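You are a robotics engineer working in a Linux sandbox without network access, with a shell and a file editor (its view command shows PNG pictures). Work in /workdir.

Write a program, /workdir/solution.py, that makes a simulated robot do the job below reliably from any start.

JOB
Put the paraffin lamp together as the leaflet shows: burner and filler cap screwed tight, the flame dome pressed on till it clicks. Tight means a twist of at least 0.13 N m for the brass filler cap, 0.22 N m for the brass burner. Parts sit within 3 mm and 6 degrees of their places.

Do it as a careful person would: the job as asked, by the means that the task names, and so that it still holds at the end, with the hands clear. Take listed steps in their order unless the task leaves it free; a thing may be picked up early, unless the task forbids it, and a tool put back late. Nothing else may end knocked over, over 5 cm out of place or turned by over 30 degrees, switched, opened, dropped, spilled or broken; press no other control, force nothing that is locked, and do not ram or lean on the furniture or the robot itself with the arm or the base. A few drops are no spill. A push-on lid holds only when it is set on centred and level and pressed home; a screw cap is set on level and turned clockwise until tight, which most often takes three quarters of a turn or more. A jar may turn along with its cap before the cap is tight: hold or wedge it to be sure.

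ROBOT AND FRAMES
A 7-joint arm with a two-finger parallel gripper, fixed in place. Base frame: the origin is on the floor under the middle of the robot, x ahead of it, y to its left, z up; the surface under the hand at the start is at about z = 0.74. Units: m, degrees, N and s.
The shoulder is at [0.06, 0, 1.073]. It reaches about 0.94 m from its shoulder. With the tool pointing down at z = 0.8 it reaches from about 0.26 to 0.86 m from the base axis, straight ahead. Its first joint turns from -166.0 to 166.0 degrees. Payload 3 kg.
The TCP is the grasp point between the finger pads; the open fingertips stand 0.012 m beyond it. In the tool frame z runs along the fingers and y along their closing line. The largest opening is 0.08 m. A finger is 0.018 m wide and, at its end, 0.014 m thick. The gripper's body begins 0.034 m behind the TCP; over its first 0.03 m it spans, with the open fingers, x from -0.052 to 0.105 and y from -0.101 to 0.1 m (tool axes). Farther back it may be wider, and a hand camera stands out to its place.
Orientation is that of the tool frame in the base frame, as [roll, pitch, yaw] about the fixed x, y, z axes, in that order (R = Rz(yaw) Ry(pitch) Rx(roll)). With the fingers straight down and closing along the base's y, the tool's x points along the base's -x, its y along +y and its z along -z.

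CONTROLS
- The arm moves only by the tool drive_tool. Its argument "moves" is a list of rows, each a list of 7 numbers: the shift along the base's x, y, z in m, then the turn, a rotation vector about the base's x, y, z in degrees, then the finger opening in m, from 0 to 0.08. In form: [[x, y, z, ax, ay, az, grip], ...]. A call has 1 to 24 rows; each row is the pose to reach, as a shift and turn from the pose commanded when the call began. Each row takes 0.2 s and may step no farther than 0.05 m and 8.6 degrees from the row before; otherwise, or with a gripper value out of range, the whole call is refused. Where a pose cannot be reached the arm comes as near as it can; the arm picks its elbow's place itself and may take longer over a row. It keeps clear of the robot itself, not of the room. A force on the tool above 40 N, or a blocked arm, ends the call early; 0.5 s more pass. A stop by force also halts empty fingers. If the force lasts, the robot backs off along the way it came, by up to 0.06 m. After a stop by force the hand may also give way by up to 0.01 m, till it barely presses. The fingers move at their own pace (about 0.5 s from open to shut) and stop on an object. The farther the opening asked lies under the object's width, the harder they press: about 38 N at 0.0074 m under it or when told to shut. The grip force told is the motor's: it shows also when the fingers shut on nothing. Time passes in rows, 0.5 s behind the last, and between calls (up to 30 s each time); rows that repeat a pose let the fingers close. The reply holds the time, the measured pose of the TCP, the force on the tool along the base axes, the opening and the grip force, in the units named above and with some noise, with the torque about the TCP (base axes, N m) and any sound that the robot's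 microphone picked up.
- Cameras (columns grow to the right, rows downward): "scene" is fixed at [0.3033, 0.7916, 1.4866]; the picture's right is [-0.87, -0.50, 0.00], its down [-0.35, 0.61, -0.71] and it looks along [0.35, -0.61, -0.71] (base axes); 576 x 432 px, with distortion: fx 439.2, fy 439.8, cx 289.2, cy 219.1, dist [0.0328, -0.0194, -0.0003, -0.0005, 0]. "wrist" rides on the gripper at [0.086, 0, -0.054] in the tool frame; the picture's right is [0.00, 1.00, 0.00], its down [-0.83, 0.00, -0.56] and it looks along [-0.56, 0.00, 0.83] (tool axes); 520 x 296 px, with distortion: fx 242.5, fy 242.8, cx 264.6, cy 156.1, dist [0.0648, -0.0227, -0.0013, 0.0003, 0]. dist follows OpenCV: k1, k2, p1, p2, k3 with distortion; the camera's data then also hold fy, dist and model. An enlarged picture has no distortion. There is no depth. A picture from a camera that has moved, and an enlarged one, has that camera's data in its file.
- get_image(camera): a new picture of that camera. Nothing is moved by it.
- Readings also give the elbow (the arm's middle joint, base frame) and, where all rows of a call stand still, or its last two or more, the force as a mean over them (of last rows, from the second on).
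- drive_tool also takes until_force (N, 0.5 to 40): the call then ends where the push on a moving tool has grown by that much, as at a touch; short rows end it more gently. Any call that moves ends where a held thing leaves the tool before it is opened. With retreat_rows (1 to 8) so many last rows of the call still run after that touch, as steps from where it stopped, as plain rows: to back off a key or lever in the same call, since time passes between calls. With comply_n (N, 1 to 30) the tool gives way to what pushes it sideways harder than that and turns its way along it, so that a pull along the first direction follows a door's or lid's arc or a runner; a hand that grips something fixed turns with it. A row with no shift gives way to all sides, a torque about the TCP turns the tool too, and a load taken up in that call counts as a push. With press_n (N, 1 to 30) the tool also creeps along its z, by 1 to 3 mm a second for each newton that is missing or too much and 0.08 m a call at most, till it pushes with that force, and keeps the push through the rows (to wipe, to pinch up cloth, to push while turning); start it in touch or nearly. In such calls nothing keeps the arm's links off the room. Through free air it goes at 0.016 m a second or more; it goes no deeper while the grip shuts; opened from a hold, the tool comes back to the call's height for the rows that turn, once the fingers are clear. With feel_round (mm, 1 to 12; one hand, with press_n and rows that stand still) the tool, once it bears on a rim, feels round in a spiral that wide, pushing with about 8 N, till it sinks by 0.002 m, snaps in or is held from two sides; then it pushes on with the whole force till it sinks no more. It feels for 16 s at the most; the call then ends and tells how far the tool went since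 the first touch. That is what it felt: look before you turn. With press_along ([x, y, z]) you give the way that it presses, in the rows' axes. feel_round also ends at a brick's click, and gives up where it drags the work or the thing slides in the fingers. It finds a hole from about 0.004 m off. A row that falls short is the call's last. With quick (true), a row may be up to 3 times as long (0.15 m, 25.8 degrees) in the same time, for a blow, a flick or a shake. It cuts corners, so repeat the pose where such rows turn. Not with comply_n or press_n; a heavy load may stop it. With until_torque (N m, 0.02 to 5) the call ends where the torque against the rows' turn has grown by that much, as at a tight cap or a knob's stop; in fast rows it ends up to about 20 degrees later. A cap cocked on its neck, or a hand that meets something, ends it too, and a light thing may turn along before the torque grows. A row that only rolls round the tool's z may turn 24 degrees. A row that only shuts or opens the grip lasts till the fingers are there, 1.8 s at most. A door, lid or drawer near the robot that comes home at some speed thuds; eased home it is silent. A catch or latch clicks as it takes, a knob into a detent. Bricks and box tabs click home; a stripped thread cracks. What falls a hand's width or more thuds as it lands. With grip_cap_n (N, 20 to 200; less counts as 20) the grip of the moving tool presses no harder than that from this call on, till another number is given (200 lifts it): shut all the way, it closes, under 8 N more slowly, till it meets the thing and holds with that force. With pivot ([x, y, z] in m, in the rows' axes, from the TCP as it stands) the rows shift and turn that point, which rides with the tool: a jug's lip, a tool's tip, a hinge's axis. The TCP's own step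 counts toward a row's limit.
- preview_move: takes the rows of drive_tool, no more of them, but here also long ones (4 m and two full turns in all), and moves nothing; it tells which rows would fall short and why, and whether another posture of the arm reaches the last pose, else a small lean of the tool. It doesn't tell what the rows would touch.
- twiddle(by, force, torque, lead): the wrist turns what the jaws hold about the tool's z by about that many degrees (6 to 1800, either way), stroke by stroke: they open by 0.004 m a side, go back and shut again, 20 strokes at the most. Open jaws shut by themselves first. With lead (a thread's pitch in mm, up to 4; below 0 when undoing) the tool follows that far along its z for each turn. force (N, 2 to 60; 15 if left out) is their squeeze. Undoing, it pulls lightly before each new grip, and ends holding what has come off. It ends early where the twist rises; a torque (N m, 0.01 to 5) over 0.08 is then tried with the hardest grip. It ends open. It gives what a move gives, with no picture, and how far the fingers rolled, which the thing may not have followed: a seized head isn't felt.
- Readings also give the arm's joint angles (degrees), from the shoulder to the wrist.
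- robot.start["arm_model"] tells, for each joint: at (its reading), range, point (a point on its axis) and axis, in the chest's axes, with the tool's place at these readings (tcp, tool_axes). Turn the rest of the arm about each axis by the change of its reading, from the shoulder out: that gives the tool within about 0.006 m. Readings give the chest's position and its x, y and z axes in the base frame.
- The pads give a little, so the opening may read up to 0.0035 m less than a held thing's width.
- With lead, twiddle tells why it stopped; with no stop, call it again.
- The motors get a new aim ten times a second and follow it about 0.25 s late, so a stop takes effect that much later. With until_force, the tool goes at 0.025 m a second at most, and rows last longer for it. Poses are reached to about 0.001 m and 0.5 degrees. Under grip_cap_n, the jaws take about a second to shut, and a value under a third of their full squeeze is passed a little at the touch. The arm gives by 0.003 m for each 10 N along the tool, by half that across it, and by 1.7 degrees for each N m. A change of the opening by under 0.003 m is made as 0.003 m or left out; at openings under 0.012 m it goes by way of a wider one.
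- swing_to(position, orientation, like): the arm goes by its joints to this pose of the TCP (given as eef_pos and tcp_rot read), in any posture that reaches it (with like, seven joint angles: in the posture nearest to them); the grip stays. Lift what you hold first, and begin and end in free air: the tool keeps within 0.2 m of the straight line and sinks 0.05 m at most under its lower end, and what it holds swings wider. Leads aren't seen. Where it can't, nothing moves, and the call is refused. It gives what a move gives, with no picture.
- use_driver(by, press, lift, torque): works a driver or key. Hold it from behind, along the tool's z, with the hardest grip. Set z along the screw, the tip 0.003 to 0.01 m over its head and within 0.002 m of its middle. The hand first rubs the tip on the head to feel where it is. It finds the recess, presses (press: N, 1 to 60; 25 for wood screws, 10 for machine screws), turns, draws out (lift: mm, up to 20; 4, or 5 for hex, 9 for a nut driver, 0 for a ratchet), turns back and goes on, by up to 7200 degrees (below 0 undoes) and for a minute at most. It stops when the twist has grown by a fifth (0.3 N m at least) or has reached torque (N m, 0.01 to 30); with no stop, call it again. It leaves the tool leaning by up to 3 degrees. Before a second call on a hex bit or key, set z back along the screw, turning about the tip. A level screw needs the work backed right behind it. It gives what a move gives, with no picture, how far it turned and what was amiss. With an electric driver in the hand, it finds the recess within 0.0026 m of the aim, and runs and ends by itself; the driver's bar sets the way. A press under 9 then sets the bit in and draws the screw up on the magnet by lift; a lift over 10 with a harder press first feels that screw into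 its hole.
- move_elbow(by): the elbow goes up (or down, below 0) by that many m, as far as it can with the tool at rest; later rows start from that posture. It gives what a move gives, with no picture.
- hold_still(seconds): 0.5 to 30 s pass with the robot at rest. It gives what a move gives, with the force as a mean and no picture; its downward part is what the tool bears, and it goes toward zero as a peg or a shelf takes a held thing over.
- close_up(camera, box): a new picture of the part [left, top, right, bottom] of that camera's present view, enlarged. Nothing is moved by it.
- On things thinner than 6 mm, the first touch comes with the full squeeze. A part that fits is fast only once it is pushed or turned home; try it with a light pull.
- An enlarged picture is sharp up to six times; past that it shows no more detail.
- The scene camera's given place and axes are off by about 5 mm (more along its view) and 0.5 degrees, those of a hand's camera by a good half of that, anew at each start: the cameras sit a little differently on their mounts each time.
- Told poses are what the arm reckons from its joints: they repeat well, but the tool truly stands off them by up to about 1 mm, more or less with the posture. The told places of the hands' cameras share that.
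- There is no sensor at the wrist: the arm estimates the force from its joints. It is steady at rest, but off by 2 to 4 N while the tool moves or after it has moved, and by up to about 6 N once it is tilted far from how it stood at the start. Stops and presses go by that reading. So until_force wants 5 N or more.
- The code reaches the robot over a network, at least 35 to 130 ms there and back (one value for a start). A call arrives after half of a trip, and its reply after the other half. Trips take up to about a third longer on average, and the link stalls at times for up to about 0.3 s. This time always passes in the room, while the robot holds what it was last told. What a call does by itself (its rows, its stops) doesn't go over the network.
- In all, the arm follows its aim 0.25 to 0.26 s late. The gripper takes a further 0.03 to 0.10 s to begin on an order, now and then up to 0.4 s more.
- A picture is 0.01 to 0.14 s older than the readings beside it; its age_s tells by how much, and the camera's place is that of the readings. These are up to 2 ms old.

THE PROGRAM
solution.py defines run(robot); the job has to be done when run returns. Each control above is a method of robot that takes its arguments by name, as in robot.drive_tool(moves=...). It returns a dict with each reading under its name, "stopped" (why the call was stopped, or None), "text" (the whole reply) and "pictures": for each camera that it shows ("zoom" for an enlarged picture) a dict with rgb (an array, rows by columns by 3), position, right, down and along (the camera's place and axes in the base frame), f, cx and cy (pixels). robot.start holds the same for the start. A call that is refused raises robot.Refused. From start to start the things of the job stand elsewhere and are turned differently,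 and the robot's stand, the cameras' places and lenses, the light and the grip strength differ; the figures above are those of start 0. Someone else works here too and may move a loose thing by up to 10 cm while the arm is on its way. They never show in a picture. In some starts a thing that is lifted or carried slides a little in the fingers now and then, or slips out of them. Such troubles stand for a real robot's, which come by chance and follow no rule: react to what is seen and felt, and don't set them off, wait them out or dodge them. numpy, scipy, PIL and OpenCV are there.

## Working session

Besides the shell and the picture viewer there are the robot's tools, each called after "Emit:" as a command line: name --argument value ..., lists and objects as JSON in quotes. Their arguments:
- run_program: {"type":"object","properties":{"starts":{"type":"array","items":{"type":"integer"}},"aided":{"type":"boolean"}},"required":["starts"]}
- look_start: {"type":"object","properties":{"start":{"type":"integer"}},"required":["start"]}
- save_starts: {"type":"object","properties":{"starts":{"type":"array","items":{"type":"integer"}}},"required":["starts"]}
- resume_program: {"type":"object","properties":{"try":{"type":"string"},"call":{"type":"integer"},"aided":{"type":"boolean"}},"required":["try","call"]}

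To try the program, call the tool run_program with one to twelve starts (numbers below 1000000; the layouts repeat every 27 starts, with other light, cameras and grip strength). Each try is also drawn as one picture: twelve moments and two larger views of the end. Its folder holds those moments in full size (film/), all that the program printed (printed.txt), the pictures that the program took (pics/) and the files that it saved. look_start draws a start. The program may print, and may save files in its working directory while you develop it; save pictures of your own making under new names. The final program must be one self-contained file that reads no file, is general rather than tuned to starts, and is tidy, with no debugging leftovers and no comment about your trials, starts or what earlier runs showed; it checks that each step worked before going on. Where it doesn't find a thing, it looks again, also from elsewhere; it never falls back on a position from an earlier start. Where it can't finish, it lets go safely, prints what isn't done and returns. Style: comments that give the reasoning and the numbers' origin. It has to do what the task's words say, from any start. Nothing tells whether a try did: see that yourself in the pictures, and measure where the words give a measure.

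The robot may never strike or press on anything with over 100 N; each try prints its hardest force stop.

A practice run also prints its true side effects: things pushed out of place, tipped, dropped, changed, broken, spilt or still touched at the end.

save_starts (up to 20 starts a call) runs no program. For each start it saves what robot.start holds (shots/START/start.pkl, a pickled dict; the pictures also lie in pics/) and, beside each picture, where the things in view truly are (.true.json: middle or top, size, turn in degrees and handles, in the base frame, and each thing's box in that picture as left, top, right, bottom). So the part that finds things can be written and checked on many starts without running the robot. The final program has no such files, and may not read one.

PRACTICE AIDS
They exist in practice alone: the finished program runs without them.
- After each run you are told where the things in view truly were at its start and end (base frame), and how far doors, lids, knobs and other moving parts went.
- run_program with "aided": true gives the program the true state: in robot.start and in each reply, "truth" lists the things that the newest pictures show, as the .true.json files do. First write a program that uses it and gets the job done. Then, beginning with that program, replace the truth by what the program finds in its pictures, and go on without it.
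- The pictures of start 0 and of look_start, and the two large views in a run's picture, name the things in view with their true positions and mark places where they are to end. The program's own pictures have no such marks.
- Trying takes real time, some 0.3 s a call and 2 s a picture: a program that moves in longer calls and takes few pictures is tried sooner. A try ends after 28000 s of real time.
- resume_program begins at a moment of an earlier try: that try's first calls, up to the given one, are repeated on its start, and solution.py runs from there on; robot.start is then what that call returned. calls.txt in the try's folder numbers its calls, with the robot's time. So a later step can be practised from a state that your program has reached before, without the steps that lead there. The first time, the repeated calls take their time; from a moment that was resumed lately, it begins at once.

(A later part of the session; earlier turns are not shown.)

```bash
cd /workdir && cat src/b_arm.py src/e_plan.py
```

```text
# ---------------------------------------------------------------------------------------------
# The arm
#
# A stance is the tool's pose as [x, y, z, yaw, lean about x, lean about y]. The lean is taken in
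# the yawed frame, so a held part stays upright while the yaw changes, and the yaw is not wrapped,
# so it tells how far the wrist is wound up.

DOWN = np.diag([-1.0, 1.0, -1.0])  # the tool's axes with the fingers down and no yaw
TIP = 0.012                        # the fingertips stand this far beyond the TCP
PAD = 0.009                        # half the side of the square pads
PAD_MIDDLE = np.array([0, 0, TIP - PAD])
OPEN = 0.08


def attitude(stance):
    stance = np.asarray(stance)
    lean = np.concatenate([stance[..., 4:6], 0 * stance[..., :1]], -1)
    return turn(stance[..., 3:4] * UP) @ turn(lean) @ DOWN


def tool_pose(stance):
    return Pose(stance[:3], attitude(stance))


def raised(stance, by):
    return stance + np.array([0, 0, by, 0, 0, 0])


def hand_boxes(opening):
    """The hand as boxes (low corner, high corner) in the tool frame; the first four are fingers.

    The sizes are from the robot's data and from side pictures of the hand.
    """
    y = opening / 2 / MM
    fingers = [[(-9, y, -6), (9, y + 14, 12)], [(-10.5, y + 8, -34), (10.5, y + 26, -6)]]
    fingers += [[(a[0], -b[1], a[2]), (b[0], -a[1], b[2])] for a, b in fingers]
    rest = [[(-19, -102, -60), (19, 102, -34)], [(-30, -104, -125), (30, 104, -60)],  # body
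            [(-53, -14, -80), (-26, 14, -38)],                                       # side box
            [(20, -10, -92), (75, 10, -64)], [(72, -22, -80), (108, 22, -42)]]       # camera
    return np.array(fingers + rest) * MM


def box_skin(boxes, spacing=9 * MM):
    """Points on the faces of the boxes."""
    points = []
    for low, high in boxes:
        inside = grid(*[np.linspace(a, b, int((b - a) / spacing) + 2) for a, b in zip(low, high)])
        points.append(inside[(np.isclose(inside, low) | np.isclose(inside, high)).any(1)])
    return np.vstack(points)


class Linkage:
    """The arm's joints, to tell beforehand what it reaches and where its links will be."""

    def __init__(self, start):
        model, chest = start["arm_model"], np.array(start["chest position"])
        self.at = np.array(model["at"])
        self.range = np.array(model["range"])
        self.points = np.array(model["point"]) + chest
        self.axes = unit(np.array(model["axis"]))
        self.tool = Pose(np.array(model["tcp"]) + chest,
                         Rotation.from_matrix(np.array(model["tool_axes"]).T).as_matrix())
        self.shoulder = self.points[0]

    def polar(self, p):
        """Bearing and level distance of points from the shoulder."""
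        x, y = p[..., 0] - self.shoulder[0], p[..., 1] - self.shoulder[1]
        return np.degrees(np.arctan2(y, x)), np.hypot(x, y)

    def place(self, bearing, radius, z):
        angle = np.radians(bearing)
        return np.stack(np.broadcast_arrays(self.shoulder[0] + radius * np.cos(angle),
                                            self.shoulder[1] + radius * np.sin(angle), z), -1)

    def spare(self, angles):
        """How far the joint that is nearest to its end can still turn."""
        return np.minimum(angles - self.range[:, 0], self.range[:, 1] - angles).min(1)

    def forward(self, angles):
        R, shift = np.tile(np.eye(3), (len(angles), 1, 1)), np.zeros((len(angles), 3))
        points, axes = [], []
        for point, axis, change in zip(self.points, self.axes, (angles - self.at).T):
            points.append(R @ point + shift)
            axes.append(R @ axis)
            R = R @ turn(change[:, None] * axis)
            shift = points[-1] - R @ point
        return np.stack(points, 1), np.stack(axes, 1), R @ self.tool.p + shift, R @ self.tool.R

    def solve(self, stances):
        """Joint angles with the elbow up, the joints' places, and whether each stance is met."""
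        goal = attitude(stances)
        bearing = self.polar(stances)[0]
        angles = np.tile([0.0, 25, 0, 105, 0, 50, 0], (len(stances), 1))
        angles[:, 0], angles[:, 6] = bearing, bearing - stances[:, 3]
        ease = np.array([1, 1, 0.2, 1, 1, 1, 1])  # the third joint swings the elbow aside
        for _ in range(30):
            points, axes, p, R = self.forward(angles)
            # A turn is weighed as the shift that it makes at 0.3 m.
            twist = Rotation.from_matrix(goal @ R.transpose(0, 2, 1)).as_rotvec()
            miss = np.c_[stances[:, :3] - p, 0.3 * twist]
            J = np.concatenate([np.cross(axes, p[:, None] - points), 0.3 * axes], 2) * ease[:, None]
            step = J @ np.linalg.solve(J.transpose(0, 2, 1) @ J + 1e-4 * np.eye(6), miss[..., None])
            step = np.degrees(step[..., 0]) * ease
            angles += step / np.maximum(1, np.abs(step).max(1, keepdims=True) / 20)
            angles[:, 3] = np.maximum(angles[:, 3], 33)  # the arm is straight at 27 degrees
        # Where the sixth joint nears 0, the hand is in line with the forearm and the wrist flips.
        unflipped = (angles[:, 5] > 15) & (np.abs(angles[:, 4]) < 95)
        met = np.linalg.norm(miss, axis=1) < 0.5 * MM
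        return angles, points, met & unflipped & (self.spare(angles) > 8)


class Arm:
    """Moves the tool and keeps the newest readings.

    Rows count from the commanded pose, `aim`. The measured pose only hunts around it by about
    0.4 mm, so the aim is kept by adding up the moves and is merely trimmed by the readings.
    """

    def __init__(self, robot):
        self.robot = robot
        self.linkage = Linkage(robot.start)
        self.grip = OPEN
        self.held = None     # the part in the fingers
        self.in_hand = None  # its pose in the tool frame
        self.heard = []
        self.take_over(robot.start)

    def note(self, reply):
        self.reply = reply
        self.opening, self.joints = reply["opening"], np.array(reply["joint angles"])
        R = Rotation.from_euler("xyz", reply["tcp_rot"], degrees=True).as_matrix()
        self.tool = Pose(reply["eef_pos"], R)
        lean = swing((R @ DOWN)[2], UP)
        level = R @ DOWN @ turn(-lean)
        yaw = np.degrees(np.arctan2(level[1, 0], level[0, 0]))
        wound = self.linkage.polar(self.tool.p)[0] - self.joints[6]
        yaw += 360 * round((wound - yaw) / 360)
        self.stance = np.r_[self.tool.p, yaw, lean[:2]]
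        self.heard += [line for line in reply["text"].splitlines() if line.startswith("heard")]
        if self.held:
            self.held.pose = self.tool * self.in_hand
        return reply

    def take_over(self, reply):
        """Starts the aim anew after a move that the robot steered by itself."""
        self.note(reply)
        self.aim, self.trims = self.stance, 1
        return reply

    def trim(self):
        """Averages the readings into the aim. Only in free air: a touch bends the arm."""
        miss = self.stance - self.aim
        miss[3] = (miss[3] + 180) % 360 - 180
        far = np.linalg.norm(miss[:3]) > 2 * MM or np.abs(miss[3:]).max() > 1.5
        self.trims = 1 if far else min(self.trims + 1, 10)
        self.aim = self.stance - miss * (1 - 1 / self.trims)

    def send(self, stances, **options):
        """One call of drive_tool through the given stances."""
        stances, start = np.array(stances), self.aim
        turns = Rotation.from_matrix(attitude(stances) @ attitude(start).T).as_rotvec(degrees=True)
        rows = np.c_[stances[:, :3] - start[:3], turns, np.full(len(stances), self.grip)]
        reply = self.robot.drive_tool(moves=rows.tolist(), **options)
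        if self.held and "left the tool" in str(reply["stopped"]):
            self.take_over(reply)
            part, self.held = self.held, None
            part.drop()
            raise Trouble(f"the {part.name} slipped out of the fingers")
        if "out of reach" in reply["text"] and not reply["stopped"]:
            reply["stopped"] = "out of reach"
        if reply["stopped"]:
            return self.take_over(reply)
        self.aim = stances[-1]
        return self.note(reply)

    def press(self, force, stances):
        """Goes through the stances while pushing down with that force."""
        if not self.send(stances, press_n=force, press_along=[0, 0, -1])["stopped"]:
            # The robot has crept down by itself, and the arm is bent by 0.3 mm for each newton.
            self.aim = np.r_[self.aim[:2], self.stance[2] - 0.3 * MM * force, self.aim[3:]]

    def feel_round(self, force):
        """Lets the robot search for the hole under the held part, in a spiral of 3 mm."""
        self.take_over(self.send([self.aim] * 4, press_n=force, press_along=[0, 0, -1], feel_round=3))

    def rolls(self, yaw, step=20):
        """Stances that only roll the upright tool to that yaw."""
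        count = int(abs(yaw - self.aim[3]) / step) + 1
        return np.linspace(self.aim, np.r_[self.aim[:3], yaw, self.aim[4:]], count + 1)[1:]

    def follow(self, path, pace=0.04, **options):
        """Goes along the path, easing in and out; pace is the longest row. Tells if it got there."""
        path = np.vstack([self.aim, path])
        steps = np.diff(path, axis=0)
        rows = np.maximum(np.linalg.norm(steps[:, :3], axis=1) / pace,
                          (abs(steps[:, 3]) + np.linalg.norm(steps[:, 4:], axis=1)) / 7.5)
        marks = np.r_[0, np.cumsum(rows + 1e-9)]
        count = int(marks[-1]) + 3
        speed = np.minimum(np.minimum(np.arange(count), np.arange(count)[::-1]) + 1, 3)
        reached = np.cumsum(speed) / speed.sum() * marks[-1]
        stances = np.stack([np.interp(reached, marks, column) for column in path.T], 1)
        for piece in np.array_split(stances, -(-count // 21)):  # under half a turn to a call
            if self.send(piece, **options)["stopped"]:
                return False
        return True

    def go(self, stance, pace=0.04, **options):
        return self.follow([stance], pace, **options)

    def feel(self, stance, pace=1.2 * MM, force=6):
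        """Goes on slowly and stops at a touch; under 5 N the force estimate itself would stop it."""
        return self.go(stance, pace, until_force=force)

    def fingers(self, opening):
        self.grip = float(np.clip(opening, 0, OPEN))
        self.send([self.aim] * 2)

    def unwind(self):
        """If joints have flipped over, swings them back high above the table."""
        if np.abs(self.linkage.solve(self.stance[None])[0][0] - self.joints).max() < 120:
            return
        climb = np.linspace(0, max(0, TABLE + 0.36 - self.stance[2]), 20)
        self.robot.drive_tool(moves=[[0, 0, z, 0, 0, 0, self.grip] for z in climb.tolist()])
        bearing = self.linkage.polar(self.stance)[0]
        high = np.r_[self.linkage.place(bearing, 0.5, TABLE + 0.4), bearing, 0, 0]
        dbg('UNWIND', self.joints)
        self.take_over(self.robot.swing_to(
            position=high[:3].tolist(), orientation=[180, 0, float(bearing) + 180],
            like=self.linkage.solve(high[None])[0][0].tolist()))

    def lift_elbow(self):
        """The elbow wanders aside as the tool turns; the plans count on it being up."""
        planned = self.linkage.solve(self.stance[None])[1][0, 3]
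        if np.linalg.norm(planned - self.reply["elbow"]) > 0.08:
            self.take_over(self.robot.move_elbow(by=0.3))


# ---------------------------------------------------------------------------------------------
# Planning

class Planner:
    """Chooses stances and paths that the arm reaches and that keep it clear of the things."""

    def __init__(self, arm, kit):
        self.arm, self.kit, self.linkage = arm, kit, arm.linkage

    def gap(self, points, but=None):
        """Distance of the points from the nearest thing."""
        gap = np.full(points.shape[:-1], 1.0, np.float32)
        for part in self.kit.placed(but=self.arm.held):
            if part is not but:
                gap = np.minimum(gap, part.gap(points))
        return gap

    def rate(self, stances, opening, but=None, load=True):
        """For each stance: the least gap of hand, load and arm (-1 if out of reach), and a strain.

        The fingers may come near the table and the part `but`; load tells if the held part counts.
        """
        angles, joints, met = self.linkage.solve(stances)
        gaps = np.full(len(stances), -1.0)
        if met.any():
            R, p = attitude(stances[met]).transpose(0, 2, 1), stances[met, None, :3]
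            fingers, body = ((box_skin(boxes) @ R + p).astype(np.float32)
                             for boxes in np.split(hand_boxes(opening), [4]))
            found = [self.gap(fingers, but), self.gap(body), body[..., 2] - TABLE]
            if load and self.arm.held:
                found.append(self.gap(self.arm.in_hand.out(self.arm.held.shape.skin) @ R + p))
            # The forearm and the wrist, as balls of 0.07 m.
            elbow, wrist = joints[met, 3:4], joints[met, 5:6]
            flange = joints[met, 6:7] - 0.08 * R[:, 2:]
            forearm = elbow + np.linspace(0, 1, 7)[:, None] * (wrist - elbow)
            balls = np.concatenate([forearm, (wrist + flange) / 2, flange], 1)
            found += [self.gap(balls) - 0.07, balls[..., 2] - TABLE - 0.07]
            gaps[met] = np.concatenate(found, 1).min(1)
        # An elbow or wrist that is nearly straight, or a joint near its end, is less free.
        strain = [50 - angles[:, 3], 35 - angles[:, 5], 25 - self.linkage.spare(angles)]
        return gaps, np.maximum(0, strain).sum(0) / 17

    def hidden(self, stances, eye, marks, part):
        """For each stance: the share of the marks on the part that other things hide from the eye."""
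        sights = (stances[:, :3] + attitude(stances) @ eye)[:, None] - marks
        points = marks + np.linspace(0.1, 1, 16)[:, None, None, None] * sights
        return (self.gap(points, but=part) == 0).any(0).mean(1)

    def yaws(self, place, step=10):
        """The yaws that the wrist's last joint allows there."""
        return self.linkage.polar(place)[0] + np.arange(-110, 201, step)

    def choose(self, stances, cost, opening, lift=0, but=None, least=2 * MM):
        """The cheapest stance that is clear, also when raised by lift, or None.

        Stances to which the hand is let down are rated 4 mm higher: it may end in touch.
        """
        gaps, strain = self.rate(raised(stances, min(lift, 4 * MM)), opening, but, load=not lift)
        cost = cost + strain + 4 * np.maximum(0, 1 - gaps / 0.02) ** 2
        cost += np.abs(stances[:, 3] - self.arm.aim[3]) / 600
        usable = np.flatnonzero(gaps > least)
        if len(usable) and lift:
            usable = usable[self.rate(raised(stances[usable], lift), opening)[0] > least]
        return stances[usable[cost[usable].argmin()]] if len(usable) else None

    def sweep(self, place, opening, part):
        """The widest range of yaws, high end first, that the upright tool can roll through there."""
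        yaws = self.yaws(place, 5)[::-1]
        stances = np.c_[np.tile(place, (len(yaws), 1)), yaws, np.zeros((len(yaws), 2))]
        clear = self.rate(raised(stances, 4 * MM), opening, part)[0] > 3 * MM
        runs = [yaws[list(run)] for free, run in
                itertools.groupby(range(len(yaws)), clear.__getitem__) if free]
        run = max(runs, key=len, default=[])
        if len(run) < 8:
            raise Trouble(f"the hand has no room to turn the {part.name}")
        return run[0], run[-1]

    def free_spot(self, near):
        """Bare table near that point, between the lamp's bearing and the middle of the reach."""
        bearing, radius = grid(self.linkage.polar(self.kit.tank.pose.p)[0] + span(30, 2),
                               np.arange(0.42, 0.67, 0.02)).T
        spots = self.linkage.place(bearing, radius, TABLE)
        crowding = np.maximum(0, 0.13 - self.gap(spots))  # room for the hand's half width
        return spots[np.argmin(10 * crowding + np.linalg.norm(spots - near, axis=1))]

    def route(self, goal):
        """A path to the goal: up, around the shoulder at the lowest clear height, and down."""
        start, opening = self.arm.aim, max(self.arm.grip, self.arm.opening)
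        (a0, a1), (r0, r1) = self.linkage.polar(np.array([start, goal]))
        distance = np.linalg.norm(goal[:2] - start[:2])
        turning = abs(goal[3] - start[3]) + np.abs([start[4:], goal[4:]]).sum()
        share = np.linspace(0, 1, 2 + int(distance / 0.025 + turning / 12))
        yaws = np.clip([start[3] - a0, goal[3] - a1], -100, 190) + [a0, a1]
        detour = np.array([start[3:], [yaws[0], 0, 0], [yaws[1], 0, 0], goal[3:]]).T
        lowest = min(start[2], goal[2])
        if distance > 0.15 and not self.arm.held:  # over the chimney, even if it has been moved
            lowest = max(lowest, TABLE + 0.18)
        best = None
        # Far out, a hand that is high or leaning is out of reach unless it is drawn in first.
        # Close in, it may have to be set upright for the turn, lest the wrist flip.
        ways = grid(np.arange(0, 0.33, 0.02), [0, 0.04, 0.1, 0.2], [0, 0.3])
        for extra, inward, upright in sorted(ways, key=sum):
            path = start + share[:, None] * (goal - start)
            if upright:
                path[:, 3:] = np.transpose([np.interp(3 * share, range(4), a) for a in detour])
            radius = r0 + share * (r1 - r0)
            radius -= np.clip(radius - 0.4, 0, inward) * np.minimum(1, 3 * np.sin(np.pi * share))
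            path[:, :3] = self.linkage.place(a0 + share * (a1 - a0), radius,
                                             np.maximum(path[:, 2], lowest + extra))
            gap = self.rate(path, opening)[0].min()
            if best is None or gap > best[0] + MM:
                best = gap, path
            if gap > 0.022:
                break
        if best[0] < 2 * MM:
            raise Trouble("there is no clear way for the arm")
        return np.vstack([best[1], goal])
```

```bash
cd /workdir && cat src/c_vision.py
```

```text
# ---------------------------------------------------------------------------------------------
# Seeing

def box_hides(box, points, eye):
    ends = (box - eye)[:, None] / (points - eye + 1e-12)
    enter, leave = ends.min(0).max(1), ends.max(0).min(1)
    return (enter < leave) & (enter < 1) & (leave > 0)


class View:
    """An undistorted picture with its camera; tool is the tool's pose if it is the wrist's."""

    def __init__(self, picture, camera, grey, tool=None, opening=OPEN):
        self.rgb, self.grey = picture["rgb"], grey
        self.f, self.centre = picture["f"], np.array([picture["cx"], picture["cy"]])
        self.camera, self.tool, self.opening = camera, tool, opening
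        self.size = np.array(self.rgb.shape[1::-1])
        self.smooth = self.tone(0.8)
        self.fields = {}

    def tone(self, blur):
        """The root of the brightness: edges in shadow then count about as much as the others."""
        return cv2.GaussianBlur(np.sqrt(self.rgb.astype(np.float32)), (0, 0), blur)

    def project(self, points):
        v = self.camera.into(points)
        return self.centre + self.f * v[..., :2] / np.maximum(v[..., 2:], 1e-3)

    def inside(self, pixels, border=2):
        return ((pixels >= border) & (pixels <= self.size - 1 - border)).all(-1)

    def scale(self, point):
        """Pixels per metre at a point."""
        return self.f / max(self.camera.into(point)[2], 0.02)

    def normals(self, points, tangents):
        along = unit(self.project(points + tangents * 1e-4) - self.project(points))
        return np.stack([-along[..., 1], along[..., 0]], -1)

    def shows(self, points, others):
        """Which of the points lie in the picture, behind neither a finger nor another thing."""
        shown = self.inside(self.project(points))
        if self.tool is not None:
            for box in hand_boxes(self.opening)[:4] + np.array([[-0.4], [0.4]]) * MM:
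                shown &= ~box_hides(box, self.tool.into(points), self.tool.into(self.camera.p))
        sights = unit(points - self.camera.p)
        for other in others:
            aside = np.linalg.norm(np.cross(other.middle - self.camera.p, sights), axis=1)
            if (aside < other.shape.reach).any():
                shown &= ~other.shape.hides(other.pose.into(points), other.pose.into(self.camera.p))
        return shown

    def outline(self, shape, pose, others=()):
        """The points and tangents of the shape's outline that this picture can show."""
        points, tangents = shape.outline(pose.into(self.camera.p))
        points, tangents = pose.out(points), tangents @ pose.R.T
        shown = self.shows(points, others)
        return points[shown], tangents[shown]

    def cover(self, shape, pose, others=()):
        """The share of the outline that is neither hidden nor out of the picture."""
        whole = len(shape.outline(pose.into(self.camera.p))[0])
        return len(self.outline(shape, pose, others)[0]) / max(whole, 1)

    def likeness(self, part, pose, others=()):
        """From 0 to 1: how well the colour there suits the part, give or take light and shadow."""
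        faces = part.shape.faces
        faces = pose.out(faces[~part.shape.hides(faces, pose.into(self.camera.p))])
        u, v = np.rint(self.project(faces[self.shows(faces, others)])).astype(int).T
        if len(u) < 5:
            return 0.0
        red, green, blue = np.log((self.rgb[v, u] + 4.0) / self.grey).T
        tint = np.median([red - green, blue - green, (red + green + blue) / 3], 1)
        return 1 / (1 + (((tint - part.tint) / [0.3, 0.35, 1.0]) ** 4).sum())

    def clutter(self, points, others):
        """Around each point: the amount of edges beside the other things, and of free view."""
        skins = [other.skin for other in others]
        skins += [self.tool.out(grid(*box.T)) for box in hand_boxes(self.opening)[:4]]
        free = np.ones(self.rgb.shape[:2], np.float32)
        for skin in skins:
            hull = cv2.convexHull(np.clip(self.project(skin), -9999, 9999).astype(np.int32))
            cv2.fillConvexPoly(free, hull, 0)
            cv2.polylines(free, [hull], True, 0, 14)
        edges = (self.field(2).astype(np.float32) ** 2).sum(2) / 127 ** 2
        layers = cv2.GaussianBlur(np.dstack([edges * free, free]), (0, 0), 6)
        pixels = self.project(points)
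        u, v = np.clip(pixels, 0, self.size - 1).astype(int).T
        return layers[v, u].T * self.inside(pixels)

    def field(self, slack):
        """Each pixel's edge direction as (cos, sin) of twice its angle, spread over slack pixels.

        Its length levels off at 1 for clear edges, so faint ones count nearly as much as strong
        ones, and grain and crossing edges cancel out.
        """
        level = max(0, int(round(2 * np.log2(max(slack, 1e-3)))))
        if level not in self.fields:
            slack = 2 ** (level / 2)
            tone = self.tone(0.7 + 0.15 * slack)
            gx, gy = cv2.Sobel(tone, -1, 1, 0), cv2.Sobel(tone, -1, 0, 1)
            xx, yy, xy = (gx * gx).sum(2), (gy * gy).sum(2), (gx * gy).sum(2)
            grain = np.percentile((xx + yy)[::3, ::3], 40)
            field = np.dstack([xx - yy, 2 * xy]) / (xx + yy + 10 * grain + 0.05)[..., None]
            field = cv2.GaussianBlur(field.astype(np.float32), (0, 0), 0.6 * slack)
            self.fields[level] = np.rint(127 * field).astype(np.int8)  # bytes, to save memory
        return self.fields[level]

    def agreement(self, pixels, normals, slack):
        """How well edges run through the pixels with these normals: the mean, from -1 to 1."""
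        u, v = np.moveaxis(np.clip(np.rint(pixels), 0, self.size - 1).astype(int), -1, 0)
        field, (nx, ny) = self.field(slack)[v, u], np.moveaxis(normals, -1, 0)
        score = (nx * nx - ny * ny) * field[..., 0] + 2 * nx * ny * field[..., 1]
        return (score * self.inside(pixels)).mean(-1) / 127

    def edges(self, points, tangents, reach):
        """Seeks the edge within reach pixels across the outline at each point.

        Gives its offset, its weight from 0 to 1, and how the offset changes as the point shifts.
        """
        pixels, normals = self.project(points), self.normals(points, tangents)
        steps = span(reach + 1, 0.5)
        across = pixels[:, None] + steps[:, None] * normals[:, None]
        strip = 0
        for aside in (-2, 0, 2):
            at = (across + aside * normals[:, None, ::-1] * [-1, 1]).astype(np.float32)
            strip = strip + cv2.remap(self.smooth, at, None, cv2.INTER_LINEAR,
                                      borderMode=cv2.BORDER_REPLICATE) / 3
        slope, steps = np.linalg.norm(strip[:, 2:] - strip[:, :-2], axis=2), steps[2:-2]
        before, here, after = slope[:, :-2], slope[:, 1:-1], slope[:, 2:]
        peaks = here * ((here >= before) & (here > after))
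        best = np.argmax(np.sqrt(peaks) * np.exp(-1.4 * (steps / reach) ** 2), 1)
        best = np.arange(len(points)), best
        bend = np.minimum(before - 2 * here + after, -1e-6)[best]
        offset = steps[best[1]] + 0.25 * np.clip((before - after)[best] / bend, -2, 2)
        v = self.camera.into(points)
        pull = np.c_[normals, -(normals * v[:, :2]).sum(1) / v[:, 2]] * self.f / v[:, 2:]
        return offset, np.clip(peaks[best] / 0.2 - 0.25, 0, 1), pull @ self.camera.R.T


def stitch(tiles):
    """Blends a square of enlargements, listed from the top left to the bottom right."""
    first, middle, last = tiles[0], tiles[len(tiles) // 2], tiles[-1]
    centre = first.centre * middle.f / first.f - 8  # a border where the lens leaves gaps
    size = (centre + (last.size - last.centre) * middle.f / last.f - 8).astype(int).tolist()
    total = 0
    for tile in tiles:
        weight = np.outer(*map(np.hanning, tile.size[::-1]))[..., None]
        scale = middle.f / tile.f
        layers = np.dstack([tile.rgb * weight, weight]).astype(np.float32)
        total = total + cv2.warpAffine(layers, np.c_[np.eye(2) * scale, centre - scale * tile.centre], size)
    rgb = (total[..., :3] / np.maximum(total[..., 3:], 1e-12)).astype(np.uint8)
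    picture = {"rgb": rgb, "f": middle.f, "cx": centre[0], "cy": centre[1]}
    return View(picture, middle.camera, middle.grey, middle.tool, middle.opening)


def leverage(pull, points, about):
    """Pixels of offset per metre of shift and per degree of turn in the frame `about`."""
    return np.c_[pull @ about.R, np.cross(points - about.p, pull) @ about.R * np.pi / 180]


def adjust(J, offset, weight, sigma, so_far):
    """A robust least-squares step, held back by the spread sigma expected of each unknown."""
    step = np.zeros(J.shape[1])
    for _ in range(8):
        # Neighbouring points share their errors, so each counts for a quarter.
        w = 0.25 * weight / (1 + ((offset - J @ step) / 0.8) ** 2)
        step = np.linalg.solve((J.T * w) @ J + np.diag(1 / sigma ** 2),
                               (J.T * w) @ offset - so_far / sigma ** 2)
    return step


def scan(shape, pose, about, view, changes, slack, others=()):
    """Scores the outline for each of the changes of pose; slack is their spacing in metres."""
    points, tangents = view.outline(shape, pose, others)
    if len(points) < 12:
        return np.zeros(len(changes))
    keep = np.linspace(0, len(points) - 1, min(len(points), 160)).astype(int)
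    points, tangents = points[keep], tangents[keep]
    normals = view.normals(points, tangents)
    if changes[:, 3:].any():
        points = about.out(about.into(points) @ turn(changes[:, 3:]).transpose(0, 2, 1))
    pixels = view.project(points + (changes[:, :3] @ about.R.T)[:, None])
    return view.agreement(pixels, normals, 0.6 * slack * view.scale(pose.p))


def fit(shape, pose, about, views, sigma, search=(0,) * 6, others=()):
    """Lays the shape over the pictures. Gives its pose and the share of its outline on edges.

    sigma and search hold, for the shifts and turns in the frame `about`, the expected error and
    the range that is combed first on ever finer grids.
    """
    sigma, search = np.maximum(sigma, 1e-7), np.array(search, float)
    metres = np.r_[1, 1, 1, [np.radians(shape.reach)] * 3]  # what a unit of each moves the outline
    pixel = 1 / max(view.scale(pose.p) for view in views)
    while (search * metres).max() > 1.5 * pixel:
        slack = max(pixel, 0.1 * MM)
        while np.prod(2 * np.round(search * metres / slack) + 1) > 5000:
            slack *= 1.2
        changes = grid(*[span(half, step) for half, step in zip(search, slack / metres)])
        score = sum(scan(shape, pose, about, view, changes, slack, others) for view in views)
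        pose = pose.moved(changes[score.argmax()], about)
        if slack <= max(1.5 * pixel, 0.1 * MM):
            break
        search = np.minimum(search / 2, 1.5 * slack / metres)
    start, change, share = pose, np.zeros(6), 0.0
    for reach in (4, 3, 2, 2):
        rows = []
        for view in views:
            points, tangents = view.outline(shape, pose, others)
            if len(points):
                offset, weight, pull = view.edges(points, tangents, reach)
                rows.append(np.c_[leverage(pull, points, about), offset, weight])
        if sum(map(len, rows)) < 25:
            return pose, 0.0
        rows = np.vstack(rows)
        share = np.mean((np.abs(rows[:, 6]) < 1) * np.minimum(2 * rows[:, 7], 1))
        change = change + adjust(rows[:, :6], rows[:, 6], rows[:, 7], sigma, change)
        pose = start.moved(change, about)
    return pose, share


class Eyes:
    """Takes the pictures and knows where the wrist camera truly sits."""

    def __init__(self, robot, arm):
        self.robot, self.arm = robot, arm
        self.lenses = robot.start["pictures"]
        self.told_mount = arm.tool.inverse() * self.told(self.lenses["wrist"])
        self.mount = self.told_mount
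        # Each camera starts with mostly the grey table in view, which gives its colour cast.
        self.grey = {name: np.median(lens["rgb"], (0, 1)) for name, lens in self.lenses.items()}

    @staticmethod
    def told(picture):
        axes = np.array([picture["right"], picture["down"], picture["along"]]).T
        return Pose(picture["position"], Rotation.from_matrix(axes).as_matrix())

    def take(self, camera, box=None):
        """A view of the box in that camera's picture; enlargements come free of distortion."""
        height, width = self.lenses[camera]["rgb"].shape[:2]
        box = [0, 0, width, height] if box is None else [int(round(edge)) for edge in box]
        if camera == "scene":
            picture = self.robot.close_up(camera=camera, box=box)["pictures"]["zoom"]
            return View(picture, self.told(picture), self.grey[camera])
        # A picture is older than the pose told with it, and the arm now and then creeps by half
        # a millimetre, so only a picture counts before which the tool has stood still.
        for _ in range(4):
            picture = self.robot.close_up(camera=camera, box=box)["pictures"]["zoom"]
            before, tool = self.arm.tool, self.told(picture) * self.told_mount.inverse()
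            self.arm.tool = tool
            if np.linalg.norm(tool.p - before.p) < 0.22 * MM:
                break
        return View(picture, tool * self.mount, self.grey[camera], tool, self.arm.opening)

    def panorama(self):
        """The wrist camera's whole view, put together from nine overlapping enlargements."""
        size = np.array(self.lenses["wrist"]["rgb"].shape[1::-1])
        tiles = [self.take("wrist", np.r_[corner, corner + 5] * np.tile(size, 2) / 13)
                 for corner in grid([0, 4, 8], [0, 4, 8])]
        return stitch(tiles)

    def zoom(self, points, margin, camera="wrist"):
        """A view that holds the points with a margin in metres.

        A pixel is kept as large as the 0.2 mm to which the profiles are known.
        """
        lens = self.lenses[camera]
        size = np.array(lens["rgb"].shape[1::-1])
        v = (self.arm.tool * self.mount if camera == "wrist" else self.told(lens)).into(points)
        depth = np.maximum(v[:, 2:], 0.02)
        flat = np.clip(v[:, :2] / depth, -1.2, 1.2)
        r2 = (flat ** 2).sum(1, keepdims=True)
        flat = flat * (1 + lens["dist"][0] * r2 + lens["dist"][1] * r2 ** 2)
        pixels, border = lens["f"] * flat + [lens["cx"], lens["cy"]], lens["f"] * margin / depth
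        low = np.clip((pixels - border).min(0), 0, size)
        high = np.clip((pixels + border).max(0), 0, size)
        least = max(1 / 6, 0.2 * MM * lens["f"] / depth.mean())
        half = size / 2 * np.clip(((high - low) / size).max(), least, 1)
        middle = np.clip((low + high) / 2, half, size - half)
        return self.take(camera, np.r_[middle - half, middle + half])

    def calibrate(self, parts, views):
        """Solves for the camera's mount and the parts' places from views on all sides of them."""
        about, start, places = self.mount, self.mount, [part.pose for part in parts]
        # The mount is off by about 3 mm, more along its view, and 0.3 degrees.
        sigma = np.r_[[6 * MM] * 3, [0.5] * 3, [10 * MM] * 3 * len(parts)]
        change = np.zeros(len(sigma))
        for rough in (True, True, False, False, False):
            rows = []
            for view, (k, part) in itertools.product(views, enumerate(parts)):
                pose = part.pose
                if rough:  # until the mount is known, each picture has to be matched by itself
                    pose, share = fit(part.shape, pose, Pose(part.middle), [view],
                                      [5 * MM] * 3 + [0] * 3, [14 * MM] * 2 + [3 * MM, 0, 0, 0])
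                    if share < 0.4:
                        continue
                points, tangents = view.outline(part.shape, pose)
                if len(points):
                    offset, weight, pull = view.edges(points, tangents, 3)
                    J = np.zeros((len(points), len(sigma)))
                    J[:, :6] = -leverage(pull, points, view.tool * about)
                    J[:, 6 + 3 * k:9 + 3 * k] = pull
                    rows.append(np.c_[J, offset + pull @ (pose.p - part.pose.p), weight])
            if not rows:
                return 0.0
            rows = np.vstack(rows)
            change += adjust(rows[:, :-2], rows[:, -2], rows[:, -1], sigma, change)
            self.mount = start.moved(change[:6], about)
            for view in views:
                view.camera = view.tool * self.mount
            for part, place, shift in zip(parts, places, change[6:].reshape(-1, 3)):
                part.pose = Pose(place.p + shift)
        return np.mean((np.abs(rows[:, -2]) < 1.5) * np.minimum(2 * rows[:, -1], 1))
```

```bash
cd /workdir && cat src/d_find.py dev/hooks.py; cat dev/build.sh dev/brief.sh dev/ed.py
```

```text
# ---------------------------------------------------------------------------------------------
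# Finding

def best_of(leads):
    return max(leads, key=lambda lead: lead[0], default=(0.0, None))


class Finder:
    """Finds things by combing the table with their outlines. A lead is a score and a pose."""

    SURE = 0.6   # things mostly score 0.65 to 0.95 where they are, and under 0.55 elsewhere
    FAIR = 0.45  # enough for a thing in shadow or partly hidden, if nothing suits better
    CELL = 0.06  # an outline is drawn once for a square this wide

    def __init__(self, kit, linkage):
        self.kit, self.linkage = kit, linkage
        self.table = self.points(0.01, 0.25, 0.97)
        self.usual = 0  # the clutter on the table before anything was touched

    def points(self, spacing, near, far):
        """Points on the table within these distances of the shoulder."""
        points = grid(span(far + 0.1, spacing), span(far + 0.1, spacing), [TABLE])
        distance = self.linkage.polar(points)[1]
        return points[(distance > near) & (distance < far)]

    def clutter(self, views, but=None):
        """For each point of the table: how rich it is in edges that no known thing explains."""
        others = self.kit.placed(but)
        edges, free = sum(view.clutter(self.table + 0.01 * UP, others) for view in views)
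        return edges / (free + 0.5)

    def judge(self, part, pose, views, shift, turns=(0, 0, 0)):
        """The lead for the part after fitting it within that shift and those turns of the pose."""
        shape, others = part.shape, self.kit.placed(but=part)
        pose, share = fit(shape, pose, Pose(pose.out(shape.middle), pose.R), views,
                          [3 * MM] * 3 + list(turns), [shift, shift, 0, *turns], others)
        along = [scan(shape, pose, pose, view, np.zeros((1, 6)), 1.5 / view.scale(pose.p), others)[0]
                 for view in views]
        score = np.sqrt(share * max(0, *along))
        middle = pose.out(shape.middle)
        if part in self.kit.order and self.kit.off_seat(part, pose)[0] > 0.012:
            score *= all(other.fell or other.gap(middle) > 0 for other in others)  # not inside one
        if not self.kit.sits(part, pose):  # there it is half hidden and mirrors the tank's green
            seen = min(1, 1.2 * max(view.cover(shape, pose, others) for view in views))
            score *= np.sqrt(seen) * max(view.likeness(part, pose, others) for view in views)
        return score, pose

    def rests(self, part, tumbled):
        """Ways in which the thing may stand, with its middle over the origin."""
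        kit, shape = self.kit, part.shape
        if part is kit.board:
            return [Pose(UP * 4 * MM, turn(UP * yaw)) for yaw in range(0, 180, 6)]
        if part is kit.leaflet:  # an A3 sheet that leans back
            facing = self.linkage.polar(kit.tank.pose.p)[0] + span(45, 5)
            return [Pose(UP * 0.131, turn(UP * yaw) @ turn([0, -58, 0])) for yaw in facing]
        if part is kit.cork and not tumbled:  # on the table, or on its board
            return [Pose(UP * 0), Pose(UP * 14 * MM)]
        ways = [(0, 0)]
        if tumbled:  # upside down, on its side, or leaning on something
            yaws = range(0, 360, 30 if shape.reach < 0.025 else 15)
            ways += [(180, 0), *itertools.product(shape.lies, yaws), *itertools.product([30], yaws[::2])]
        turns = [turn(UP * yaw) @ turn([0, tilt, 0]) for tilt, yaw in ways]
        return [Pose(np.r_[-R[:2] @ shape.middle, -(shape.skin @ R[2]).min()], R) for R in turns]

    def spots(self, part, within):
        """The cells of the table within that distance of the thing's last place."""
        kit = self.kit
        spots = self.points(self.CELL, *((0.7, 1.2) if part is kit.leaflet else (0.25, 0.97)))
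        if part is kit.board and part.pose is None:  # it carries the cork washer
            part, within = kit.cork, 0.02
        if part.pose is not None:
            spots = spots[np.linalg.norm((spots - part.middle)[:, :2], axis=1) < within + self.CELL]
        return spots

    def suspects(self, part, views):
        """The cells where a fallen part may lie: where new edges show, and on the tank's top."""
        new = np.maximum(0, self.clutter(views, but=part) - 1.5 * self.usual - 0.01)
        spots = self.spots(part, 2.0)
        distance = np.linalg.norm(spots[:, None] - self.table[new > 0], axis=2)
        amount = np.exp(-(distance / (part.shape.reach + 0.02)) ** 2) @ new[new > 0]
        top = grid([-0.03, 0.03], [-0.03, 0.03], [max(self.kit.filler.seat, self.kit.base[part].seat)])
        dbg('suspects', [(mm(spots[k, :2]), round(amount[k], 1)) for k in np.argsort(-amount)[:4]])
        best = np.argsort(-amount)[:12]
        return np.vstack([spots[best[amount[best] > amount.max() / 4]], self.kit.tank.pose.p + top])

    def comb(self, part, view, spots, tumbled):
        """The five best leads that one view gives for the part around these spots."""
        shape, others = part.shape, self.kit.placed(but=part)
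        rests = self.rests(part, tumbled)
        step = 3 * MM if len(rests) < 3 else max(4 * MM, shape.reach / 25)
        shifts = grid(span(self.CELL / 2, step), span(self.CELL / 2, step), *[[0]] * 4)
        leads = []
        for spot, rest in itertools.product(spots[view.inside(view.project(spots), -30)], rests):
            pose = Pose(spot + rest.p, rest.R)
            score = scan(shape, pose, Pose(pose.p), view, shifts, step)
            leads.append((score.max(), Pose(pose.p + shifts[score.argmax(), :3], rest.R)))
        leads = sorted(leads, key=lambda lead: -lead[0])[:40 + len(leads) // 20]
        leads.sort(key=lambda lead: -lead[0] * view.likeness(part, lead[1])
                   * view.cover(shape, lead[1], others) ** 0.5)
        turns = (0, 0, 3) if isinstance(shape, Slab) else (15 * tumbled, 15 * tumbled, 0)
        return [self.judge(part, pose, [view], step, turns) for _, pose in leads[:5]]

    def find(self, part, views, within, tumbled=False, enough=FAIR):
        """Looks for the thing where it was, then elsewhere; tells if it has been found."""
        def best(leads):
            missed = lambda pose: sum(np.linalg.norm(pose.out(part.shape.middle) - place) < 0.02
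                                      for place in part.missed)
            return best_of((score * (0.75 if missed(pose) else 1), pose) for score, pose in leads)

        places = [part.pose] if part.pose else []
        if part.fell and self.kit.base[part].on_lamp:  # it may have fallen onto its seat
            places.append(Pose(self.kit.seat_of(part) + UP * part.proud))
        leads = [self.judge(part, pose, [view], 12 * MM) for pose in places for view in views]
        if best(leads)[0] < self.SURE and not tumbled:
            spots = self.spots(part, within)
            leads += [lead for view in views for lead in self.comb(part, view, spots, False)]
        elif best(leads)[0] < self.SURE:
            # Among so many poses, a lead only counts if the other views bear it out.
            spots = self.suspects(part, views)
            found = [lead for view in views for lead in self.comb(part, view, spots, True)]
            found.sort(key=lambda lead: -lead[0])
            leads += [self.judge(part, pose, views, 3 * MM, (8, 8, 0)) for _, pose in found[:6]]
        score, pose = best(leads)
        dbg('find', part.name, '%.2f' % score, None if pose is None else (mm(pose.p), round(pose.tilt)), tru(part))
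        if score > enough:
            sunk = max(0, TABLE - pose.out(part.shape.skin)[:, 2].min())
            part.pose = Pose(pose.p + UP * sunk, pose.R)
        return score > enough

    def find_lamp(self, views, within):
        """Finds the tank, and how it is turned: its filler neck stands 53 mm from its axis."""
        kit, tank = self.kit, self.kit.tank
        riders = {part: part.pose for part in kit.all[1:]
                  if part.on_lamp or part.pose and kit.sits(part, part.pose)}
        floor = TABLE if tank.pose is None else tank.pose.p[2]
        for part in riders:
            part.pose = None  # they go wherever the tank has gone
        found = self.find(tank, views, within)
        if found:
            top = kit.cap if kit.cap.on_lamp else kit.filler
            ways, scores = Shape.ring(53 * MM, top.seat, 120)[0], 0
            for view in views:
                pose = self.judge(tank, tank.pose, [view], 12 * MM)[1]
                scores += scan(top.shape, pose, Pose(pose.p), view, np.c_[ways, 0 * ways], 2 * MM)
            tank.pose = Pose(np.r_[tank.pose.p[:2], floor])
            for part, pose in riders.items():
                aside = ways[scores.argmax(), :2] * (part in (kit.filler, kit.red, kit.cap))
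                height = pose.p[2] if pose else floor + part.seat
                riders[part] = Pose(np.r_[tank.pose.p[:2] + aside, height])
            dbg('filler', mm(riders[kit.filler].p), np.sort(scores)[[-1, -8]] * 100)
        for part, pose in riders.items():
            part.pose = pose
        return found

    def settle(self, part, pose, views):
        """The lead after fitting place, height and tilt to close views from two sides."""
        shape, others = part.shape, self.kit.placed(but=part)
        middle = pose.out(shape.middle)
        first, second = sorted(views, key=lambda view: -view.cover(shape, pose, others))
        # One picture fixes the line of sight on which it lies, the other the place on that line.
        sight = Pose(middle, turn(swing(UP, unit(first.camera.p - middle))))
        for pictures, search in (([first], [0.022, 0.022, 0]), (views, [2 * MM, 2 * MM, 0.025])):
            pose = fit(shape, pose, sight, pictures, [3 * MM] * 3 + [0] * 3, search + [0] * 3, others)[0]
        return self.judge(part, pose, views, 1.5 * MM, (15, 15, 0))

    def study(self, part, views):
        """Finds how the part stands from two close views; tells if it is there."""
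        shape = part.shape
        leads = [best_of([self.judge(part, part.pose, views, 1.5 * MM, (5, 5, 0)),
                          self.settle(part, part.pose, views)])]
        if leads[0][0] < self.SURE or part.fell and not self.kit.sits(part, leads[0][1]):
            spot = np.r_[part.middle[:2], max(TABLE, part.skin[:, 2].min())]
            poses = [pose for view in views for _, pose in self.comb(part, view, spot[None], True)[:2]]
            flip = Pose(2 * shape.middle, turn([180, 0, 0]))
            leads += [self.settle(part, pose, views) for pose in poses]
            leads += [self.settle(part, best_of(leads)[1] * flip, views)]
            # A pose that explains more edges wins: a cap's top would also fit over its mouth.
            others = self.kit.placed(but=part)
            count = lambda pose: sum(len(view.outline(shape, pose, others)[0]) for view in views)
            leads = [max(leads, key=lambda lead: (lead[0] - 0.25) * count(lead[1]))]
            if leads[0][1].tilt > 90 and part in (self.kit.red, self.kit.cork):
                leads = [(leads[0][0], leads[0][1] * flip)]  # a washer has no wrong side
        score, pose = leads[0]
        dbg('study', part.name, '%.2f' % score, mm(pose.p), 'moved', mm(pose.p - part.pose.p), 'tilt %.1f' % pose.tilt, tru(part))
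        there = score > (0.42 if shape.glass else 0.5)  # glass shows only faint edges
        if there:
            part.pose = pose
        return there

# ======== development hooks (not part of the program) ========
import pickle, os, sys, time
np.set_printoptions(suppress=True, precision=1, linewidth=200)
_fit = fit
_N = [0]
def _overlay(shape, pose, views, others, text):
    for v in views:
        im = np.ascontiguousarray(v.rgb.copy())
        pts, _ = v.outline(shape, pose, others)
        for u in v.project(pts):
            cv2.circle(im, (int(round(u[0])), int(round(u[1]))), 0, (0, 255, 255), -1)
        cv2.putText(im, text, (4, 14), 0, 0.45, (255, 255, 0), 1)
        os.makedirs('ov', exist_ok=True)
        _N[0] += 1
        cv2.imwrite('ov/%03d.jpg' % _N[0], im[..., ::-1], [1, 88])
def fit(shape, pose, about, views, sigma, search=(0,) * 6, others=()):
    out = _fit(shape, pose, about, views, sigma, search, others)
    f = sys._getframe(1); name = f.f_code.co_name
    if name in ('measure', 'height_left') or name == 'judge' and len(views) == 2 or name == 'fit_held' and not f.f_locals['shift'] > 4e-3 and f.f_locals['shift']:
        _overlay(shape, out[0], views, others, '%d %s %.2f' % (_N[0] + 1, name, out[1]))
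    return out
class Rec:
    def __init__(s, robot):
        s.r = robot; s.start = robot.start; s.Refused = robot.Refused; s.log = [('start', {}, robot.start)]; s.T = {}; s.spent = {}
    def __getattr__(s, name):
        def call(**kw):
            t0 = time.time()
            r = getattr(s.r, name)(**kw)
            key = name + ''.join('/' + k for k in kw if k in ('until_force', 'press_n')); e = s.spent.setdefault(key, [0, 0]); e[0] += 1; e[1] += time.time() - t0
            s.log.append((name, kw, dict(r, pictures={k: dict(p, rgb=None) for k, p in r.get('pictures', {}).items()})))
            extra = [l for l in r['text'].split('\n') if l.split(':')[0] not in KNOWN and 'times; it has' not in l and l != 'taken' and 'changed by as much as was asked' not in l and not (name == 'move_elbow' and 'out of reach' in l)]
            if extra or name in ('twiddle',):
                print('      #%d %s t=%s p=%s F=%s o=%s g=%s | %s' % (len(s.log) - 1, name, r.get('time'), r.get('eef_pos'), r.get('force'), r.get('opening'), r.get('gripper_force'), ' / '.join(extra).replace('; the commanded pose now lies on the row\'s line, as far along as the tool got', '')))
            held = JOB and JOB.arm.held and TN.get(JOB.arm.held.name, JOB.arm.held.name)
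            for t in r.get('truth', []):
                old = s.T.get(t['name'])
                if old and old[1] and t['name'] != held and (np.linalg.norm(np.subtract(old[0]['centre'], t['centre'])) > 0.006 or abs(old[0]['tilt'] - t['tilt']) > 8):
                    print('      #%d MOVED %s %s t%s -> %s t%s, tcp %s t=%s' % (len(s.log) - 1, t['name'], old[0]['centre'], old[0]['tilt'], t['centre'], t['tilt'], r.get('eef_pos'), r.get('time')))
                s.T[t['name']] = t, t['name'] != held
            return r
        return call
KNOWN = {'stops so far', 'time', 'eef_pos', 'tcp_rot', 'force', 'moment', 'opening', 'gripper_force', 'joint angles', 'elbow', "joints allow a turn about the tool's z of", 'chest position', 'chest axes', 'mean force'}
TN = {'tank': 'paraffin lamp tank', 'red washer': 'small red washer', 'filler cap': 'brass filler cap', 'burner': 'brass burner', 'flame dome': 'steel flame dome', 'shade': 'lamp shade'}
def tru(part):
    t = REC.T.get(TN.get(part.name, part.name))
    if not t: return ''
    t = t[0]
    return 'T%s y%.0f t%.0f z%.0f' % (str([round(c * 1000) for c in t['centre'][:2]]).replace(' ', ''), t['yaw'], t['tilt'], t['foot_top_z'][0] * 1000)
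def mm(s):
    return np.asarray(s) * np.array([1000, 1000, 1000, 1, 1, 1])[:len(s)]
class Abort(Exception): pass
BUDGET = 900
def dbg(*a):
    if time.process_time() > BUDGET: raise Abort('cpu budget')
    print('#%d/%d' % (CALL0 + len(REC.log) - 1, _N[0]), *a, flush=True)
KEEP = {'on_lamp', 'fell', 'missed', 'worked', 'fast'}
def checkpoint(job, name):
    P = lambda q: None if q is None else (q.p, q.R)
    st = dict(start=REC.start, usual=job.finder.usual, mount=P(job.eyes.mount), aim=job.arm.aim, grip=job.arm.grip,
              parts=[(P(p.pose), {k: v for k, v in p.__dict__.items() if k in KEEP}) for p in job.kit.all], call=CALL0 + len(REC.log) - 1)
    pickle.dump(st, open('ck_%s.pkl' % name.replace(' ', '_'), 'wb'))
    print('== %s  call %d  t=%s' % (name, st['call'], job.arm.reply['time']))
CK, CALL0, JOB = None, 0, None
def restore(job):
    global JOB
    JOB = job
    if CK is None:
        return False
    P = lambda q: None if q is None else Pose(*q)
    job.eyes.mount = P(CK['mount']); job.finder.usual = CK.get('usual', 0)
    for p, (pose, d) in zip(job.kit.all, CK['parts']):
        p.pose = P(pose); p.__dict__.update(d)
    job.arm.take_over(REC.drive_tool(moves=[[0, 0, 0, 0, 0, 0, CK['grip']]]))
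    job.arm.aim, job.arm.grip = job.arm.aim if CK['aim'] is None else CK['aim'], CK['grip']
    return True
EVENTS = []
_take, _pano = Eyes.take, Eyes.panorama
def _tk(self, *a, **k):
    v = _take(self, *a, **k); v.tag = len(REC.log) - 1; TAKEN.append(v.tag); return v
def _pn(self):
    v = _pano(self); v.tag = TAKEN[-9:]; return v
TAKEN = []
Eyes.take, Eyes.panorama = _tk, _pn
def _event(cls, name):
    f = getattr(cls, name)
    def g(self, *a, **k):
        P = lambda q: None if q is None else (q.p.copy(), q.R)
        enc = lambda x: x.name if isinstance(x, Part) else ('views', [v.tag for v in x]) if isinstance(x, list) and x and isinstance(x[0], View) else x
        j = JOB
        e = dict(kind=name, args=[enc(x) for x in a], kw=k, mount=P(j.eyes.mount), held=j.arm.held and j.arm.held.name, in_hand=P(j.arm.in_hand), seen=P(j.seen),
                 parts=[(P(p.pose), dict(on_lamp=p.on_lamp, fell=p.fell, missed=list(p.missed))) for p in j.kit.all], aim=j.arm.aim, grip=j.arm.grip)
        EVENTS.append(e)
        try:
            return f(self, *a, **k)
        finally:
            e.update(last=TAKEN[-1], truth={n: t[0] for n, t in REC.T.items()}, after=[P(p.pose) for p in j.kit.all])
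    setattr(cls, name, g)
for _c, _n in ((Finder, 'study'), (Finder, 'find'), (Job, 'measure'), (Job, 'check_held')):
    _event(_c, _n)
_run = run
def run(robot):
    global REC, CK, CALL0
    REC = Rec(robot)
    if robot.start['time'] > 0:
        CK = pickle.load(open(open('/workdir/dev/resume.txt').read().strip(), 'rb'))
        REC.start, CALL0 = CK['start'], CK['call']
    t0 = time.time(); c0 = time.process_time()
    try:
        _run(REC)
    except Exception:
        import traceback; print(traceback.format_exc())
    finally:
        print('real %.0f s, cpu %.0f s' % (time.time() - t0, time.process_time() - c0), {k: (v[0], round(v[1])) for k, v in REC.spent.items()})
        import resource; print('real peak MB', resource.getrusage(resource.RUSAGE_SELF).ru_maxrss // 1024)
        pickle.dump(REC.log, open('rec.pkl', 'wb'))
        pickle.dump((REC.start, EVENTS), open('events.pkl', 'wb'))
        print('\n' * 3000)
#!/bin/bash
cd /workdir && cat src/*.py dev/hooks.py > solution.py && python -c "import ast;ast.parse(open('solution.py').read())" && echo built
#!/bin/bash
for d in "$@"; do echo "##### $d"; /workdir/dev/show.sh $d 200 | grep -v " find " | grep -E "felt|tighten|Looking|real|MOVED|heard|lamp|SLID|short|pushed|set down|Stopped|Trace|Error|calibrated|hidden|stopped" | grep -v "grew by the amount" | sed 's/; the commanded pose is now the measured one//'; done
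def sub(f,old,new):
    s=open(f).read(); assert s.count(old)==1,(f,old,s.count(old))
    open(f,'w').write(s.replace(old,new))
def between(f,a,b,new):
    s=open(f).read(); assert s.count(a)==1,(a,s.count(a)); i=s.index(a); j=s.index(b,i); open(f,'w').write(s[:i]+new+s[j:])
A,B,C,D,E,F=['/workdir/src/'+n for n in ('a_shapes.py','b_arm.py','c_vision.py','d_find.py','e_plan.py','f_job.py')]
H='/workdir/dev/hooks.py'
```

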